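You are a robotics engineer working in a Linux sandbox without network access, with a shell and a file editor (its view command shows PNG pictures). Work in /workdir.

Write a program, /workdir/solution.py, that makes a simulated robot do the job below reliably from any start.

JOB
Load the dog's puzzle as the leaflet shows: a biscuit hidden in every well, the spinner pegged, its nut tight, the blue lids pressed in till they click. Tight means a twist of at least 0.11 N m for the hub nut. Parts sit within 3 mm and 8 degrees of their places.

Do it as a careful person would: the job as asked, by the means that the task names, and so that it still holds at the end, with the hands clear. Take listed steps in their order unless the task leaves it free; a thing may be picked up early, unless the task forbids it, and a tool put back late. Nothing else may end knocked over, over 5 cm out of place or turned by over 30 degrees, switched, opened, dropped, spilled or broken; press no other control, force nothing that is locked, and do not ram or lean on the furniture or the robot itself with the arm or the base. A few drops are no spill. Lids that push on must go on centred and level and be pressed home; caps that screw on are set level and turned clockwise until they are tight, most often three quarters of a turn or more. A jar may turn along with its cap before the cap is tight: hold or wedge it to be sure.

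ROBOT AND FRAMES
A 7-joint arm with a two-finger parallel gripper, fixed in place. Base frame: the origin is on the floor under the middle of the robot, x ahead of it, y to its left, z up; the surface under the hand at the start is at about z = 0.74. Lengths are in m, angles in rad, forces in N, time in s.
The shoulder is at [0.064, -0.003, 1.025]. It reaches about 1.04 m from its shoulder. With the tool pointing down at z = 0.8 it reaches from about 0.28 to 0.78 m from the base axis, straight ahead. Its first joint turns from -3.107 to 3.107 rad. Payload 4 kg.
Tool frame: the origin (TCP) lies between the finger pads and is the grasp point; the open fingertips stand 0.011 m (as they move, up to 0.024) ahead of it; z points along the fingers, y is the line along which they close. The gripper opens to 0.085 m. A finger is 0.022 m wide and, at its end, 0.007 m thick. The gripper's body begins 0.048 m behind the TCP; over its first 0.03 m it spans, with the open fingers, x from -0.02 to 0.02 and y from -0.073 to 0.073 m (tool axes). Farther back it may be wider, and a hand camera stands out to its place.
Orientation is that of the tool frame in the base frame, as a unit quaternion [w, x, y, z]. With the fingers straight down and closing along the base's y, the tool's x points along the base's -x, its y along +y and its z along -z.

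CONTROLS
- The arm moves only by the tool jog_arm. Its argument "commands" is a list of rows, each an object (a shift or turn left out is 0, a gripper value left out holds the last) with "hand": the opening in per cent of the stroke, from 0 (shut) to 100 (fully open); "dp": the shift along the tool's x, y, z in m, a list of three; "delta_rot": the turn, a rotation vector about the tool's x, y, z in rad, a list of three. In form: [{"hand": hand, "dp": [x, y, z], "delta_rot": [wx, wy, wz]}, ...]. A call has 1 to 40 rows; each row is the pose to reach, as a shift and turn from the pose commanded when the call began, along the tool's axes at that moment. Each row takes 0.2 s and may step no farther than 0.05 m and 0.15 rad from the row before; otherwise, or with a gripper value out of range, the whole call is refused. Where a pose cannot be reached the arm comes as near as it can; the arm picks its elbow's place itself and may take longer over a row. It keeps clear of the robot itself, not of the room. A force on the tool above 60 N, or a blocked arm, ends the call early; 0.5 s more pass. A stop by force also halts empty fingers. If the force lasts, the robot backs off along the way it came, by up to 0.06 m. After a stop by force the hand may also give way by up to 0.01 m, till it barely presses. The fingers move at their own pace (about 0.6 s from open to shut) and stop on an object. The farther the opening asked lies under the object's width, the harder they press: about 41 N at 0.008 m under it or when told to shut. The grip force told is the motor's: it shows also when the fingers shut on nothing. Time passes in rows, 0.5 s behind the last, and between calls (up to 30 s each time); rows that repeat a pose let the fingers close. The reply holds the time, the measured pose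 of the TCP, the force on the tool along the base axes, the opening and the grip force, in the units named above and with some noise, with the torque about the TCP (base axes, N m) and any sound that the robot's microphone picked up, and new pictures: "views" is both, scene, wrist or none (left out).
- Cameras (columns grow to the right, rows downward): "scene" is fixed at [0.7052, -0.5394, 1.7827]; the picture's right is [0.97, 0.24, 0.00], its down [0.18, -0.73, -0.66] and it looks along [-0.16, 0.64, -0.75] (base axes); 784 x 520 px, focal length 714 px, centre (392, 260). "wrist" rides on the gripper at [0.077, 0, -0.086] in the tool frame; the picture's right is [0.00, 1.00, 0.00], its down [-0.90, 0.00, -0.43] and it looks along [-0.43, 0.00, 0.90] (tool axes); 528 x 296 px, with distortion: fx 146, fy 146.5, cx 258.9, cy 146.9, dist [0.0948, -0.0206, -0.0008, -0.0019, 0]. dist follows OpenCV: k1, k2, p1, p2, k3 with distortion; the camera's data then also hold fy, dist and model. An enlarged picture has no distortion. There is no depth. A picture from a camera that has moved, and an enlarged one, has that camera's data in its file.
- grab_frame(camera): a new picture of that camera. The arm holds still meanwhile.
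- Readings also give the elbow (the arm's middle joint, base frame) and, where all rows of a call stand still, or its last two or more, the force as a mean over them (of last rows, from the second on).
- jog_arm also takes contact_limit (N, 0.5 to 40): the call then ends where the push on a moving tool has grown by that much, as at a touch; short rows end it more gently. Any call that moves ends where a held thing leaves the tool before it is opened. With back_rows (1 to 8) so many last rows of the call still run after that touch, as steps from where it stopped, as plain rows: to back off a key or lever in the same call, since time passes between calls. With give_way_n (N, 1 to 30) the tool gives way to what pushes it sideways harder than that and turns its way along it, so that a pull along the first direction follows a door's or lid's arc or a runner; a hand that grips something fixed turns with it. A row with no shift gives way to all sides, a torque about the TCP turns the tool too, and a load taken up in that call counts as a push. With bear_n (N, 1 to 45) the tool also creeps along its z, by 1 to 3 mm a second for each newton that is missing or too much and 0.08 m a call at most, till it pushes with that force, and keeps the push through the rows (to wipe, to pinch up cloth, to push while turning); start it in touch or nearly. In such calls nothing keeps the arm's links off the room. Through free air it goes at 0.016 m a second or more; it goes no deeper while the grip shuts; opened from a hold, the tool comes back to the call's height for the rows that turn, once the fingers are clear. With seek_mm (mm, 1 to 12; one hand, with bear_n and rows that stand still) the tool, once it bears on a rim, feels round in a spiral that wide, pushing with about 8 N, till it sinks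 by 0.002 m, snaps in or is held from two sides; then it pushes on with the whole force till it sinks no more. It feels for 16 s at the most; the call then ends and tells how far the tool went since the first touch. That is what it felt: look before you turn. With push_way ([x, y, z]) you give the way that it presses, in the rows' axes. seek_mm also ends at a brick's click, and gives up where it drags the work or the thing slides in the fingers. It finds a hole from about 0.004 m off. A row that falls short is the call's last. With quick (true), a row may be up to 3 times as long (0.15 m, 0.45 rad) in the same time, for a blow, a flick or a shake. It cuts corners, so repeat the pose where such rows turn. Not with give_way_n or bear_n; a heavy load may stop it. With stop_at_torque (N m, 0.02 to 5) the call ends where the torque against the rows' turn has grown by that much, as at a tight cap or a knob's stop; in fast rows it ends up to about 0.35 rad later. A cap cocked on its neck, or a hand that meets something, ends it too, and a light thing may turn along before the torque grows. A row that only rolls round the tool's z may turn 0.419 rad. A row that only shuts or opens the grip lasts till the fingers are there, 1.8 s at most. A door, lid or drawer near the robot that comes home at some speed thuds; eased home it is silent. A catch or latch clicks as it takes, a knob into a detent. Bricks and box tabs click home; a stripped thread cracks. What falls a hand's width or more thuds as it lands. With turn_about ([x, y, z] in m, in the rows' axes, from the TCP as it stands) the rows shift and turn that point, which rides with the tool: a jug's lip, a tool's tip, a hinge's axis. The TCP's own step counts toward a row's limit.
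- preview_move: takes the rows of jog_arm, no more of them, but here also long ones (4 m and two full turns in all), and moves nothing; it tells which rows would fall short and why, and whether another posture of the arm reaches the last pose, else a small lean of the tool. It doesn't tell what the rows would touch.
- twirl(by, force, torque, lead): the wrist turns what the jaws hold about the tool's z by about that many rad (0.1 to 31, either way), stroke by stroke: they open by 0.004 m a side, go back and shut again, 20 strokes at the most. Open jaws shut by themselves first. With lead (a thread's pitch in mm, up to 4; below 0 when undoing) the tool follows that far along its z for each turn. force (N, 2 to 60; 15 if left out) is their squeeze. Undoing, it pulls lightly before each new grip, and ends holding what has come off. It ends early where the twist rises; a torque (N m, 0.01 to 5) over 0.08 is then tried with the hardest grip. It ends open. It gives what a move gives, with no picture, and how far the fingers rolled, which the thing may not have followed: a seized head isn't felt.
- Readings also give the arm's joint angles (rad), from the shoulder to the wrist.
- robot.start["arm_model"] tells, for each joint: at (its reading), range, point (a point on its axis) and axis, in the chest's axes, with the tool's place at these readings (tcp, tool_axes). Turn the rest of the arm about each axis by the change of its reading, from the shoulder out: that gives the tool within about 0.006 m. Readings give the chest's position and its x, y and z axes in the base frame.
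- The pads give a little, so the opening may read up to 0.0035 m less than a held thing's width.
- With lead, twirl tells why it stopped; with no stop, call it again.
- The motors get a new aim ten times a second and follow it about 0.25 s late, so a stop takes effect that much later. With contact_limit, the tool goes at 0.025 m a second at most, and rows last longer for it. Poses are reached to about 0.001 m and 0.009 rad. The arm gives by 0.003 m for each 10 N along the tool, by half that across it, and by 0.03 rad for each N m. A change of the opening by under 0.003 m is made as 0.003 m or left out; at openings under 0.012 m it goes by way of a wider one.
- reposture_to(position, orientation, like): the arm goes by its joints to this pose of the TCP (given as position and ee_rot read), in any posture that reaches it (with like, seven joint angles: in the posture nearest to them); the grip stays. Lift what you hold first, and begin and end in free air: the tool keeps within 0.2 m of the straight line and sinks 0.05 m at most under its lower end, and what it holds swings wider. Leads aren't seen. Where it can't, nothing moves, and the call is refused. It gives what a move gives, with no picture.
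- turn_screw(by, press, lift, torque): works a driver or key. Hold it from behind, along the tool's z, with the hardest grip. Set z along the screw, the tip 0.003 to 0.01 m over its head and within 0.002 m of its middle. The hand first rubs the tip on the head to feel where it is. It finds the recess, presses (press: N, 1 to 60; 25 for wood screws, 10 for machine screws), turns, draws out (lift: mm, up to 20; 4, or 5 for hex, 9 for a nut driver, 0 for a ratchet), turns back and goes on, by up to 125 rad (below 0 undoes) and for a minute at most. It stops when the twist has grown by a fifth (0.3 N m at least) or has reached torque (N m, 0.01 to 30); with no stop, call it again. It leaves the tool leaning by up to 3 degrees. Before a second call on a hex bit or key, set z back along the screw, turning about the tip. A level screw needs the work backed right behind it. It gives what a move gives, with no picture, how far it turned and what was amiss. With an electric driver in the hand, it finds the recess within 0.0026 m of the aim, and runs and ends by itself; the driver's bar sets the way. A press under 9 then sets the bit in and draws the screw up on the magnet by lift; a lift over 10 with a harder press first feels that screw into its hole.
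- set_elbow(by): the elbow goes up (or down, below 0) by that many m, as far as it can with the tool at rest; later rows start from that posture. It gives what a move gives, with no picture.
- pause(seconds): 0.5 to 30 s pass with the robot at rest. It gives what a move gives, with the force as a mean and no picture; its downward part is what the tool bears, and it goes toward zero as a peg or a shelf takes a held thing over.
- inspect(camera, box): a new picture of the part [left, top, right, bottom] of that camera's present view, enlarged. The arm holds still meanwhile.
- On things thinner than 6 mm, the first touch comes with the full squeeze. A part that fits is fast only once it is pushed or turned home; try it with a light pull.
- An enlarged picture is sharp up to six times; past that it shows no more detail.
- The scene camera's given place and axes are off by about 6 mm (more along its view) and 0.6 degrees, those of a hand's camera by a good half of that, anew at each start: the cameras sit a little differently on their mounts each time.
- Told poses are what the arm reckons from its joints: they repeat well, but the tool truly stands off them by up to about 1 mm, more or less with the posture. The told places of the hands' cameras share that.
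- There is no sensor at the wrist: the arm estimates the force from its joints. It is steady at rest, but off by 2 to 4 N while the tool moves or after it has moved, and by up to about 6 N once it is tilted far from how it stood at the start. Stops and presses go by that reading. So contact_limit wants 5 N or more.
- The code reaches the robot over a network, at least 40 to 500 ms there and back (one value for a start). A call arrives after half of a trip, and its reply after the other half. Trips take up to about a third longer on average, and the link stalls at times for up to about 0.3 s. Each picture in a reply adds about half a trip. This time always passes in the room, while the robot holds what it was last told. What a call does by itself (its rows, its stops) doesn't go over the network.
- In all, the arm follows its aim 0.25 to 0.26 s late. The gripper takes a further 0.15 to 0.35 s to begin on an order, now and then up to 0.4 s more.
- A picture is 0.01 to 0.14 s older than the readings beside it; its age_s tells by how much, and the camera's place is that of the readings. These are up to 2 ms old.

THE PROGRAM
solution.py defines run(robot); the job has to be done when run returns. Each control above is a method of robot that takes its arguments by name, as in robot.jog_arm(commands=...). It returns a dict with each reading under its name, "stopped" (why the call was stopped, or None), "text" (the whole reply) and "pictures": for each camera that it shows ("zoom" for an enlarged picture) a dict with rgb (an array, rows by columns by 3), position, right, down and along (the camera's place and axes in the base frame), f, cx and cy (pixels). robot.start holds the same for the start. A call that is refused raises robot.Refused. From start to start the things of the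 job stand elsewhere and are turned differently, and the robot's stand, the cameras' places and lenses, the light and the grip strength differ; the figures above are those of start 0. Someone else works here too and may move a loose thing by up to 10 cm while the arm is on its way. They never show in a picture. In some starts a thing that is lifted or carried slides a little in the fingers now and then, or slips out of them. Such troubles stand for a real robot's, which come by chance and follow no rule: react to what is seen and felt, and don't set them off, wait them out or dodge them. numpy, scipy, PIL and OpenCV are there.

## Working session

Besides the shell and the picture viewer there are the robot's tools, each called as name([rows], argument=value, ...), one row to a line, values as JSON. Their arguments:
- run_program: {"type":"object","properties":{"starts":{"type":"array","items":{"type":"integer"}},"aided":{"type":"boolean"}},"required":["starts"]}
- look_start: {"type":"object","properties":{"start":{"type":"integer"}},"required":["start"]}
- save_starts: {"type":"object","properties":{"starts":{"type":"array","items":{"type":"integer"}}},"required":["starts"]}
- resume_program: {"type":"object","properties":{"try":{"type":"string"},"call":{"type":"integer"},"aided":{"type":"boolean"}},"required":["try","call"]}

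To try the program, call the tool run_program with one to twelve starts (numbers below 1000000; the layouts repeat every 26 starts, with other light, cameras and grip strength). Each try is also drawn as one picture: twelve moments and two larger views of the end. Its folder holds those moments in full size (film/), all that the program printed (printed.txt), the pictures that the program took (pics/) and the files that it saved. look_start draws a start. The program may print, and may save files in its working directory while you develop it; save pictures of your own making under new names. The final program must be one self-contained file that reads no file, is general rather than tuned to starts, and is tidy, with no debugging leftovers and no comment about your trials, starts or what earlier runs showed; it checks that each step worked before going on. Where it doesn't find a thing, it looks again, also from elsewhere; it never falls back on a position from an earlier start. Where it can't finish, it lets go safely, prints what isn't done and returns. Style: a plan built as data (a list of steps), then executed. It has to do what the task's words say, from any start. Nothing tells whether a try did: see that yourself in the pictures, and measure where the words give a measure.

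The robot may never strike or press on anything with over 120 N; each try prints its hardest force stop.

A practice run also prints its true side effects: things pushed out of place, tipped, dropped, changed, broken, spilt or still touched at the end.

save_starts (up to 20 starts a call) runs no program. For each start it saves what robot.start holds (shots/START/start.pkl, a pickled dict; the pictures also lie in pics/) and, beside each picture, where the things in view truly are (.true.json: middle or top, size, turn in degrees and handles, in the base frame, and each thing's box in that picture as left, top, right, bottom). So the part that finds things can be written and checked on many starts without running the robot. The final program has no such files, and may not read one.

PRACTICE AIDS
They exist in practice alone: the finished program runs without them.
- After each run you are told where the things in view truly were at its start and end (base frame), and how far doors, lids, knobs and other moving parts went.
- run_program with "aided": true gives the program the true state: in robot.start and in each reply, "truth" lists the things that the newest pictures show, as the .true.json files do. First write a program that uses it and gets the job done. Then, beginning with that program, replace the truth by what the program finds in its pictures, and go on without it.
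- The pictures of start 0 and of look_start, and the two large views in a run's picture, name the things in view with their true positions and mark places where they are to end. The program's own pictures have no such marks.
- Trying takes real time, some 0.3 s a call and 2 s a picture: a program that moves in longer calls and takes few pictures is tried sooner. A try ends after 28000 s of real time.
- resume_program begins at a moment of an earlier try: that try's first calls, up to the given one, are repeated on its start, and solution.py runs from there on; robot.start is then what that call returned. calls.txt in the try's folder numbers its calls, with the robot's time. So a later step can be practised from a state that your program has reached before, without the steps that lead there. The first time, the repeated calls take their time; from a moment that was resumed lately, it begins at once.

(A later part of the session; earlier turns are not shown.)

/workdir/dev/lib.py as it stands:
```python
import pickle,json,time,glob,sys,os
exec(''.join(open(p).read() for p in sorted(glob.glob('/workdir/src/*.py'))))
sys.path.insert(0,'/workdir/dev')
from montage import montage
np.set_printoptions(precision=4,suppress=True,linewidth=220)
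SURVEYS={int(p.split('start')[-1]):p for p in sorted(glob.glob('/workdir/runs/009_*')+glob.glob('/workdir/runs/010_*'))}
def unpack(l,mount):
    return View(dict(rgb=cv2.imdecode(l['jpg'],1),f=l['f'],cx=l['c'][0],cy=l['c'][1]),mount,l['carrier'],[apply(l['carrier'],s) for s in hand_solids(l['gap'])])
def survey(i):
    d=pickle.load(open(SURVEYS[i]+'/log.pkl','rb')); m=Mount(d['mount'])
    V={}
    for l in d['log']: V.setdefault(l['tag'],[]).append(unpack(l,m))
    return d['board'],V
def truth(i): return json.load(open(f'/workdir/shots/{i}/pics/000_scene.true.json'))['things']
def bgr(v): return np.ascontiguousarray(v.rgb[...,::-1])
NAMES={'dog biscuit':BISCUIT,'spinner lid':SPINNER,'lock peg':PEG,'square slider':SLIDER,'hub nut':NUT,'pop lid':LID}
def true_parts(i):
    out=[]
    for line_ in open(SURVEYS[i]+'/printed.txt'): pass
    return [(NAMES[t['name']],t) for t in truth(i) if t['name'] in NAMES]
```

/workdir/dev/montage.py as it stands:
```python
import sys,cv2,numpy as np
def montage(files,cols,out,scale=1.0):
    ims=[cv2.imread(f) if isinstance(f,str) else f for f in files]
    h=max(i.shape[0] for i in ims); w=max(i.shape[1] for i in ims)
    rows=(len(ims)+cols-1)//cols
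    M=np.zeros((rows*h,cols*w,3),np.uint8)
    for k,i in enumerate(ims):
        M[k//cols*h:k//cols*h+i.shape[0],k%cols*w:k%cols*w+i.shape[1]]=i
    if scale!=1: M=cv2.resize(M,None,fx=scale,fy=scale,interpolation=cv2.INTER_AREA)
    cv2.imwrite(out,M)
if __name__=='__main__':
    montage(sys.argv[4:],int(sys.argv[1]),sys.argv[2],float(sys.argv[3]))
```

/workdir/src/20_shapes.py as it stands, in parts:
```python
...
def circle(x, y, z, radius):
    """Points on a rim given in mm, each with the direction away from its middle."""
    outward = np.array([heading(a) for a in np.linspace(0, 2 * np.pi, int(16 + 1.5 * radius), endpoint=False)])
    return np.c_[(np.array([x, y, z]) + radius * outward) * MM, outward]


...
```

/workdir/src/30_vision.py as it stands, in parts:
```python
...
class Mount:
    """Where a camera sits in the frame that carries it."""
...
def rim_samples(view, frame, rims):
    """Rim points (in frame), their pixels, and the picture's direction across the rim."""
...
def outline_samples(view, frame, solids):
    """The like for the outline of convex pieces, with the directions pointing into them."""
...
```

```bash
cd /workdir; grep -v '^\s*$' runs/012_start15/printed.txt | cut -c1-220 | head -150
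```

```text
  travel 30 True None dq [-0.07  0.   -0.13 -0.    0.06 -0.   -0.04] err [ 0.04 -0.57  0.42] [-0.2  0.1 -0.2]
  travel 16 True None dq [-0.12  0.01 -0.24 -0.01  0.12  0.   -0.09] err [ 0.39 -0.35 -0.13] [ 0.2  0.1 -0.1]
  travel 31 True None dq [-0.01  0.   -0.01 -0.    0.01  0.   -0.  ] err [0.09 0.11 0.22] [0.  0.1 0. ]
  travel 43 True None dq [-0.06  0.01 -0.09 -0.01  0.06  0.01 -0.04] err [0.01 0.48 0.2 ] [ 0.2  0.1 -0.1]
  travel 19 True None dq [ 0.14  0.    0.22  0.   -0.16  0.01  0.13] err [ 0.36  0.11 -0.2 ] [ 0.1 -0.1  0.1]
  travel 17 True None dq [ 0.36  0.05  0.6   0.02 -0.39  0.06  0.34] err [0.01 0.31 0.5 ] [ 0.2  0.2 -0.2]
  travel 29 True None dq [ 0.37  0.03  0.51  0.01 -0.53  0.07  0.49] err [ 0.38 -0.15  0.14] [ 0.2 -0.2  0. ]
  travel 41 True None dq [ 0.53  0.15  0.93  0.02 -0.66  0.17  0.55] err [-0.2   0.21  0.1 ] [-0.1 -0.3 -0.1]
  travel 19 True None dq [ 0.66  0.28  1.26  0.03 -0.8   0.28  0.65] err [-0.13  0.14  0.  ] [0.1 0.2 0.2]
board [559.94 342.91 773.97] [ -0.1  -0.2 -44.9] [0.0542 0.9404 0.9627 0.9797 0.9847 0.9665] mount [-4.27  2.18 -5.32] [-0.   0.  -0.3]
2 []
PUT biscuit (-107, 0)
  plan [np.float64(0.86), np.float64(0.86), np.float64(0.86), np.float64(0.86), np.float64(5.05), np.float64(0.88), np.float64(0.86)] 1.2788784503936768
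  travel 55 True None dq [ 0.29  0.03  0.47  0.01 -0.42  0.06  0.36] err [ 0.06  0.31 -0.37] [ 0.1 -0.1 -0.1]
  hover fit [-0.79 -0.26  0.01] [  -0.   -0. -131.] 0.7261904761904762
  travel 2 True None dq [ 0.29  0.03  0.47  0.01 -0.42  0.06  0.35] err [ 0.08 -0.52 -0.36] [ 0.1 -0.1 -0.1]
  down None [ 0.02 -0.03  0.14] [ 0.1 -0.1 -0.1]
  gap 0.0235  0.368]
elbow: [0.1408, 0.298, 1.311]
joints allow a turn about the tool's z of: [4.014, -4.014]
chest position: [-0.0, -0.0001, 1.0249]
chest axes: [[1.0, 0.0, 0.0], [0.0, 1.0, 0.0], [0.0, 0.0, 1.0]]
  grip fit [-0.2  -0.18  0.02] [-0.  0.  0.] 0.9130434782608695 hold [-0.22 -0.06 27.6 ] [ 0.1  0.1 60.1]
  lifted None 0.0235
  travel 43 True None dq [ 0.17  0.01  0.34  0.01 -0.3   0.03  0.2 ] err [ 0.64  0.15 -0.15] [-0.1 -0.   0.1]
  board moved [0.06 0.26 0.  ] [0. 0. 0.] [0.9518]
  held fit [0.19 0.08 0.15] [ 0.  -0.4 -0. ] 0.927710843373494
  above err [-0.2949  0.3972  0.1504]
  lowered None at [-106.45    0.23   -0.65] [-0.  -0.1 69.9] [ 0.2  0.2 -0.2] 
 time_s: 129.3
position: [0.4849, 0.4187, 0.8006]
ee_rot: [0.003, 0.737, 0.676, 0.0]
force: [1.9, 0.2, -0.2]
mean force: [1.86, 0.11, -0.17]
torque: [0.0, 0.31, 0.04]
finger_gap: 0.0235
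gripper_force: 17.0
joint angles: [0.942, 0.925, 0.332, 1.243, -0.305, 1.021, 0.909]
elbow: [0.2631, 0.2701, 1.276]
joints allow a turn about the tool's z of: [4.363, -2.967]
chest position: [-0.0, -0.0001, 1.0249]
chest axes: [[1.0, 0.0, 0.0], [0.0, 1.0, 0.0], [0.0, 0.0, 1.0]]
  verify [-107.37    1.05   -4.82] [ 1.3 -0.3 -0. ] 0.6041666666666666
PUT biscuit (-37, 0)
  plan [np.float64(0.86), np.float64(0.86), np.float64(0.86), np.float64(5.05), np.float64(0.88), np.float64(0.86)] 1.0748519897460938
  travel 73 True None dq [ 0.27  0.02  0.38  0.01 -0.33  0.03  0.32] err [-0.03  0.41 -0.57] [-0.2  0.  -0.2]
  hover fit [ 0.25  0.94 -0.28] [  0.  -0. 116.] 0.8191489361702128
  travel 2 True None dq [ 0.27  0.02  0.38  0.01 -0.33  0.03  0.32] err [-0.34  0.13  0.25] [-0.2  0.  -0.2]
  down None [0.4  0.3  0.35] [-0.2  0.  -0.2]
  gap 0.0231 .337]
elbow: [0.0481, 0.2719, 1.3451]
joints allow a turn about the tool's z of: [1.745, -4.189]
chest position: [-0.0, -0.0001, 1.0249]
chest axes: [[1.0, 0.0, 0.0], [0.0, 1.0, 0.0], [0.0, 0.0, 1.0]]
  grip fit [0.3  0.39 0.2 ] [-0.1 -0.   0. ] 0.881578947368421 hold [-0.01 -0.07 27.2 ] [ 0.1 -0.1 80.3]
  lifted None 0.0231
  travel 78 True None dq [ 0.32  0.07  0.69  0.01 -0.61  0.11  0.39] err [0.09 0.06 0.07] [-0.  -0.1 -0.2]
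  board moved [-0.2  -0.06  0.  ] [-0. -0. -0.] [0.9529]
  held fit [0.11 0.16 0.1 ] [ 0.3 -0.3 -0. ] 1.0
  above err [0.2677 0.1377 0.0349]
  lowered None at [-37.01  -0.41  -0.47] [ -0.1   0.  -29.8] [ 0.   0.6 -0.2] 
 time_s: 189.2
position: [0.5335, 0.3691, 0.8006]
ee_rot: [0.003, 0.999, 0.048, 0.0]
force: [0.5, 0.8, 1.8]
mean force: [0.62, 0.63, 1.79]
torque: [-0.06, 0.05, 0.1]
finger_gap: 0.0231
gripper_force: 17.7
joint angles: [0.979, 0.995, 0.674, 1.23, -0.613, 1.121, -0.175]
elbow: [0.263, 0.2911, 1.25]
joints allow a turn about the tool's z of: [3.142, -4.189]
chest position: [-0.0, -0.0001, 1.0249]
chest axes: [[1.0, 0.0, 0.0], [0.0, 1.0, 0.0], [0.0, 0.0, 1.0]]
  verify [-37.47   1.14  -5.32] [ 0.6  0.1 45.8] 0.42105263157894735
PUT spinner (-72, 0)
  plan [np.float64(1.13)] 0.23682284355163574
  travel 72 True None dq [ 0.09  0.    0.53  0.02 -0.49  0.01  0.12] err [ 0.24 -0.14  0.02] [-0.3 -0.  -0.1]
  hover fit [-0.38  0.22 -0.2 ] [0. 0. 0.] 0.9
  travel 2 True None dq [ 0.09  0.    0.53  0.03 -0.49  0.01  0.12] err [-0.13 -0.24 -0.15] [-0.3 -0.  -0.1]
  down None [-0.3   0.09  0.28] [-0.3 -0.  -0.1]
  gap 0.0296  0.677]
elbow: [0.4298, 0.1689, 1.134]
joints allow a turn about the tool's z of: [3.84, -2.443]
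chest position: [-0.0, -0.0001, 1.0249]
chest axes: [[1.0, 0.0, 0.0], [0.0, 1.0, 0.0], [0.0, 0.0, 1.0]]
  grip fit [-0.17  0.19 -0.06] [-0.   0.2 -0.9] 0.907563025210084 hold [ 5.59 -0.14 36.97] [ 13.5   0.1 173.6]
  lifted None 0.0296
  travel 76 True None dq [ 0.18  0.02  0.38  0.01 -0.32  0.    0.21] err [ 0.01  0.36 -0.15] [ 0.1  0.1 -0.1]
  board moved [ 0.73 -0.32  0.  ] [-0.  0.  0.] [1.]
  held fit [ 0.79 -0.21 -0.59] [-0.1 -0.2  3.5] 0.7692307692307693
  above err [ 0.0825  0.3036 -0.0541]
  lowered stopped in row 18: the force on the tool changed by as much as was asked; the commanded pose now lies on the row's line, as far along as the tool got at [-71.87  -0.28  25.95] [-0.2  0.1  0.1] [-1.6  1.2  0.4] 
 time_s: 250.0
position: [0.509, 0.3932, 0.8371]
ee_rot: [0.071, 0.427, 0.901, -0.032]
force: [2.0, 0.2, 1.5]
torque: [0.03, 0.32, 0.07]
finger_gap: 0.0296
gripper_force: 35.9
joint angles: [0.976, 0.89, 0.367, 1.206, -0.143, 1.086, 1.587]
elbow: [0.2489, 0.2691, 1.288]
joints allow a turn about the tool's z of: [5.236, -2.094]
chest position: [-0.0, -0.0001, 1.0249]
chest axes: [[1.0, 0.0, 0.0], [0.0, 1.0, 0.0], [0.0, 0.0, 1.0]]
stopped in row 18: the force on the tool changed by as much as was asked; the commanded pose now lies on the row's line, as far along as the tool got
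  verify [-71.24  -1.91   2.87] [-0.7 -0.1 51.8] 0.19148936170212766
PUT peg (-72, -38)
  plan [np.float64(0.86)] 0.12935948371887207
  travel 49 True None dq [ 0.38  0.07  0.7   0.03 -0.57  0.1   0.43] err [-0.71 -0.18  0.2 ] [-0.2  0.4  0.2]
  hover fit [ 0.07  0.58 -0.6 ] [-0. -0. 96.] 1.0
  travel 3 True None dq [ 0.36  0.06  0.65  0.03 -0.53  0.09  0.4 ] err [ 0.03 -0.   -0.01] [-0.2  0.2  0.3]
  down None [-0.7  -0.22 -0.21] [-0.2  0.2  0.3]
  gap 0.0208  0.799]
elbow: [0.323, 0.1949, 1.289]
joints allow a turn about the tool's z of: [4.189, -3.316]
chest position: [-0.0, -0.0001, 1.0249]
chest axes: [[1.0, 0.0, 0.0], [0.0, 1.0, 0.0], [0.0, 0.0, 1.0]]
  grip fit [-0.25 -0.06 -0.07] [-0.1 -0.1 -0. ] 0.9642857142857143 hold [ 0.11 -0.13 53.71] [ 0.1 -0.3 39.7]
  lifted None 0.0208
  travel 23 True None dq [ 0.34  0.06  0.65  0.02 -0.52  0.09  0.37] err [-0.16 -0.29  0.06] [ 0.  -0.   0.3]
  board moved [-0.52  0.15  0.  ] [ 0. -0.  0.] [0.9402]
  held fit [ 0.15 -0.13 -1.17] [ 1.  -1.5 -0. ] 0.9122807017543859
  above err [0.1553 0.5318 6.9349]
  lowered stopped in row 6: the force on the tool changed by as much as was asked; the commanded pose now lies on the row's line, as far along as the tool got at [-71.3  -37.87  20.93] [ 0.2  0.  49.7] [ 2.6  0.9 -9.1] 
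 time_s: 292.9
position: [0.4823, 0.3662, 0.8484]
ee_rot: [0.001, 0.926, 0.379, 0.004]
force: [2.0, -1.4, 4.5]
torque: [0.05, 0.28, 0.06]
finger_gap: 0.0208
gripper_force: 36.8
joint angles: [1.054, 0.829, 0.634, 1.391, -0.513, 1.079, 0.438]
elbow: [0.22, 0.2691, 1.3072]
joints allow a turn about the tool's z of: [3.84, -3.665]
chest position: [-0.0001, -0.0002, 1.0249]
chest axes: [[1.0, 0.0, 0.0001], [0.0, 1.0, 0.0001], [-0.0001, -0.0001, 1.0]]
stopped in row 6: the force on the tool changed by as much as was asked; the commanded pose now lies on the row's line, as far along as the tool got
  verify [-72.17 -36.74 -16.73] [-0.   0.1  0. ] 0.11290322580645161
PUT nut (-72, 0)
  plan [np.float64(0.44)] 0.05203962326049805
  travel 28 True None dq [ 0.4   0.06  0.61  0.02 -0.52  0.08  0.48] err [-0.64 -0.48  1.22] [-0.2  0.2 -0.2]
  hover fit [ 0.99 -3.36 -0.12] [  0.    0.  169.6] 0.1527777777777778
  travel 4 True None dq [ 0.43  0.07  0.65  0.02 -0.56  0.09  0.52] err [-0.12  0.01  1.6 ] [-0.2  0.3 -0.3]
  down None [ 0.21 -0.13  1.2 ] [-0.2  0.2 -0.3]
  gap 0.0279 0.485]
elbow: [0.204, 0.2582, 1.3241]
joints allow a turn about the tool's z of: [4.014, -4.189]
chest position: [-0.0, -0.0001, 1.0249]
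chest axes: [[1.0, 0.0, 0.0], [0.0, 1.0, 0.0], [0.0, 0.0, 1.0]]
```

```bash
cd /workdir; grep -v '^\s*$' runs/012_start15/printed.txt | grep -v -E '^(chest|elbow|joint|ee_rot|torque|position)' | cut -c1-320 | sed -n '108,150p'
```

```text
finger_gap: 0.0279
gripper_force: 35.0
stopped in row 14: the force on the tool changed by as much as was asked; the commanded pose now lies on the row's line, as far along as the tool got
TWIRL time_s: 358.9
force: [1.5, 0.2, 0.8]
mean force: [1.53, 0.16, 0.83]
finger_gap: 0.0053
gripper_force: 35.6
fingers rolled: 3.316
strokes: 2
stopped: the grip shut on nothing [-72.45   0.18  28.06] [ -0.  -0. 100.]
TWIRL time_s: 391.5
force: [1.5, -0.7, 1.0]
mean force: [1.49, -0.76, 1.07]
finger_gap: 0.0128
gripper_force: 0.1
fingers rolled: 0.768
strokes: 3
stopped: the twist at the wrist rose to the torque asked for [-72.21   0.95  27.36] [ 0.2 -0.2 33.7]
  verify [-71.7   -0.91  25.56] [ 0.  -0.  -3.1] 0.1891891891891892
PUT biscuit (25.5, 40)
  plan [np.float64(0.85), np.float64(0.85), np.float64(0.85), np.float64(5.04), np.float64(0.87)] 0.896601676940918
  travel 38 True None dq [ 0.12  0.    0.26  0.01 -0.23  0.01  0.16] err [-1.03  0.38 -0.57] [ 0.1  0.1 -0. ]
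  hover fit [ 0.26 -0.18  0.44] [-0.  0. 32.] 0.8426966292134831
  travel 2 True None dq [ 0.12  0.    0.26  0.01 -0.23  0.01  0.15] err [-0.81  0.16 -0.14] [ 0.1  0.1 -0. ]
  down None [-0.6  -0.13 -0.24] [ 0.1  0.1 -0. ]
  gap 0.0231  0.192]
  grip fit [-0.11  0.33 -0.04] [ 0.  -0.1 -0. ] 0.9428571428571428 hold [ 0.87 -0.07 28.13] [-0.   0.1 70.1]
  lifted None 0.0231
  travel 40 True None dq [ 0.13  0.01  0.34  0.01 -0.31  0.02  0.17] err [ 0.08 -0.25  0.18] [ 0.3  0.1 -0.4]
  board moved [-0.01  0.01  0.  ] [-0.   0.  -0.1] [0.9269]
  held fit [ 0.01 -0.32 -0.59] [ 0.1 -0.2  0. ] 0.9848484848484849
  above err [ 0.2095 -0.0166 -0.5801]
  lowered None at [25.15 40.28 -1.48] [ 0.2  0.3 10.5] [-0.7 -0.1  0.3] 
 time_s: 435.7
force: [1.7, -0.5, 2.2]
mean force: [1.66, -0.43, 2.2]
finger_gap: 0.0231
gripper_force: 17.0
  verify [25.55 41.63 -0.63] [-0.2 -0.1  0. ] 0.3855421686746988
PUT biscuit (104.5, 40)
  plan [np.float64(0.85), np.float64(0.85), np.float64(5.04), np.float64(0.87)] 0.6933050155639648
  travel 96 True None dq [ 0.17  0.    0.23  0.01 -0.21  0.01  0.22] err [-0.21  1.04 -0.27] [-0.  -0.  -0.2]
```

View /workdir/runs/012_start15/film.png

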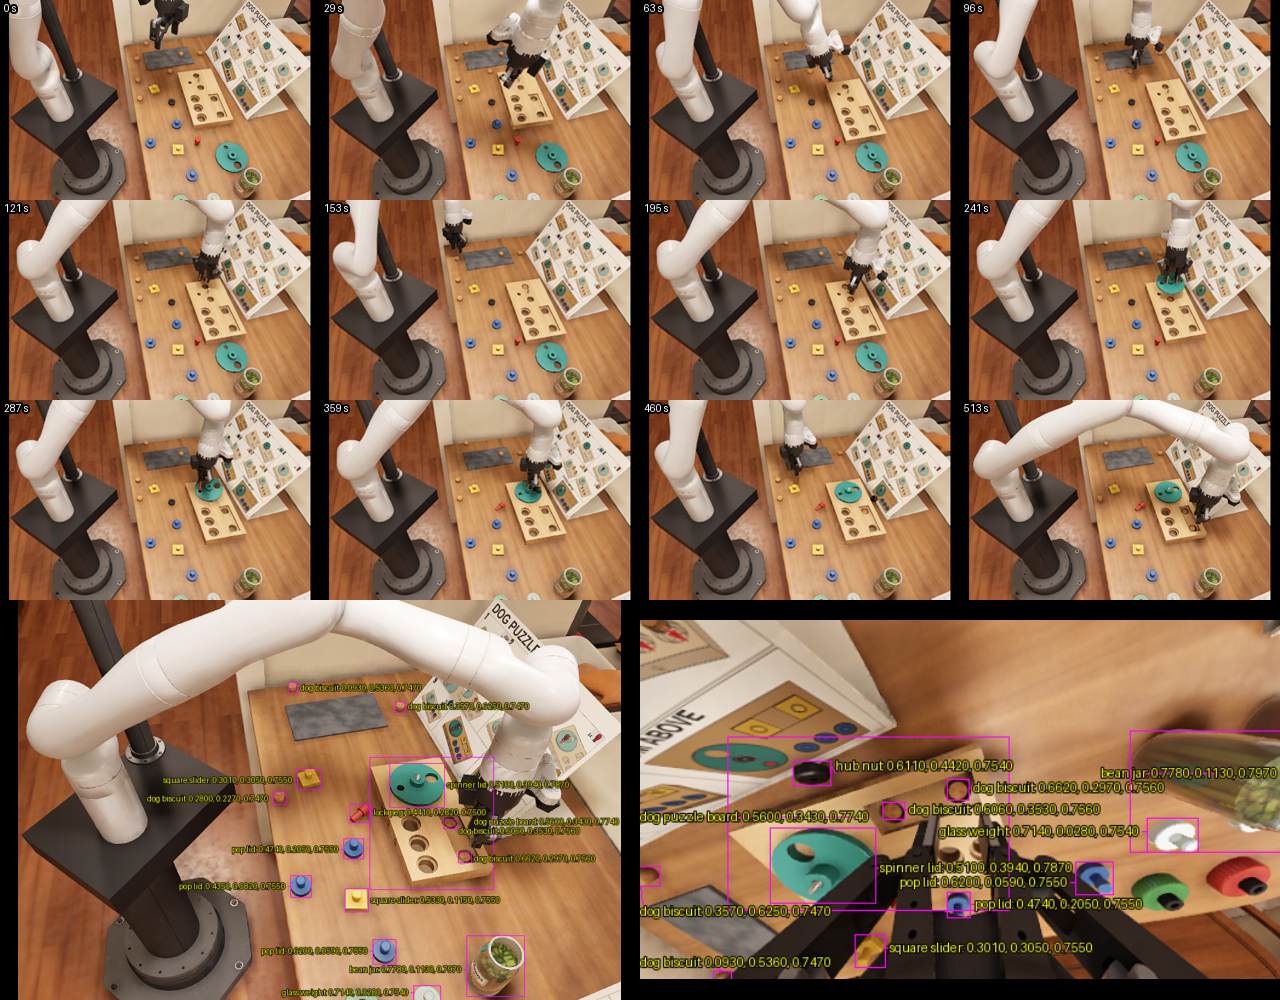

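```bash
cd /workdir; grep -v '^\s*$' runs/012_start15/printed.txt | grep -v -E '^(chest|elbow|joint|ee_rot|torque|position)' | cut -c1-220 | tail -22; cd dev; cat >> lib.py <<'EOF'
def load(run):
    d=pickle.load(open(glob.glob(f'/workdir/runs/{run}*')[0]+'/log.pkl','rb')); m=Mount(d['mount'])
    for l in d['log']: l['view']=unpack(l,m)
    return d
def draw(v,frame,solids,rims=None,k=2,im=None):
    im=cv2.resize(bgr(v),None,fx=k,fy=k,interpolation=cv2.INTER_CUBIC) if im is None else im
    px=outline_samples(v,frame,solids)[1] if solids else np.zeros((0,2))
    if rims is not None and len(rims): px=np.vstack([px,rim_samples(v,frame,np.vstack(rims))[1]])
    for u in px.clip(-1e4,1e4): cv2.circle(im,tuple(int(round(x*16)) for x in (u+0.5)*k-0.5),14,(255,0,255),-1,cv2.LINE_AA,4)
    return im
def label(im,t):
    im=im.copy(); cv2.putText(im,str(t),(4,16),0,0.5,(0,0,0),3); cv2.putText(im,str(t),(4,16),0,0.5,(0,255,255),1); return im
EOF
python - <<'EOF'
exec(open('lib.py').read())
d=load('012')
L=d['log']
print([(i,l['tag'],l.get('kind')) for i,l in enumerate(L) if i>20])
montage([label(bgr(L[i]['view']),f"{i} {L[i]['tag']}") for i in (0,5,10,21,22,23,24,25,30,32,33,34)],3,'/workdir/tmp/m.png',0.95)
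EOF
```

```text
 time_s: 506.9
force: [1.5, -0.5, 2.3]
mean force: [1.49, -0.51, 2.31]
finger_gap: 0.0239
gripper_force: 20.7
  verify [105.36  42.24  -0.38] [-0.   0.2 22.9] 0.37209302325581395
PUT slider (26, 40)
  plan [inf, inf] 1.2423315048217773
Traceback (most recent call last):
  File "solution.py", line 908, in run
    try: main(robot)
         ~~~~^^^^^^^
  File "solution.py", line 1022, in main
    for w in ((26,40),(104,40)): release(SLIDER,put(SLIDER,w,-8,0))
                                                ~~~^^^^^^^^^^^^^^^
  File "solution.py", line 976, in put
    travel(shifted(tool,HOVER*UP),gap); arm.rest()
           ~~~~~~~^^^^^^^^^^^^^^^
  File "solution.py", line 43, in shifted
    return pose(by) @ frame
           ~~~~~~~~~^~~~~~~
ValueError: matmul: Input operand 1 does not have enough dimensions (has 0, gufunc core with signature (n?,k),(k,m?)->(n?,m?) requires 1)
[(21, 'hover', 'biscuit'), (22, 'grip', 'biscuit'), (23, 'board', None), (24, 'held', 'biscuit'), (25, 'verify', 'biscuit'), (26, 'hover', 'biscuit'), (27, 'grip', 'biscuit'), (28, 'board', None), (29, 'held', 'biscuit'), (30, 'verify', 'biscuit'), (31, 'hover', 'spinner'), (32, 'grip', 'spinner'), (33, 'board', None), (34, 'held', 'spinner'), (35, 'verify', 'spinner'), (36, 'hover', 'peg'), (37, 'grip', 'peg'), (38, 'board', None), (39, 'held', 'peg'), (40, 'verify', 'peg'), (41, 'hover', 'nut'), (42, 'grip', 'nut'), (43, 'board', None), (44, 'held', 'nut'), (45, 'verify', 'nut'), (46, 'hover', 'biscuit'), (47, 'grip', 'biscuit'), (48, 'board', None), (49, 'held', 'biscuit'), (50, 'verify', 'biscuit'), (51, 'hover', 'biscuit'), (52, 'grip', 'biscuit'), (53, 'board', None), (54, 'held', 'biscuit'), (55, 'verify', 'biscuit')]
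```

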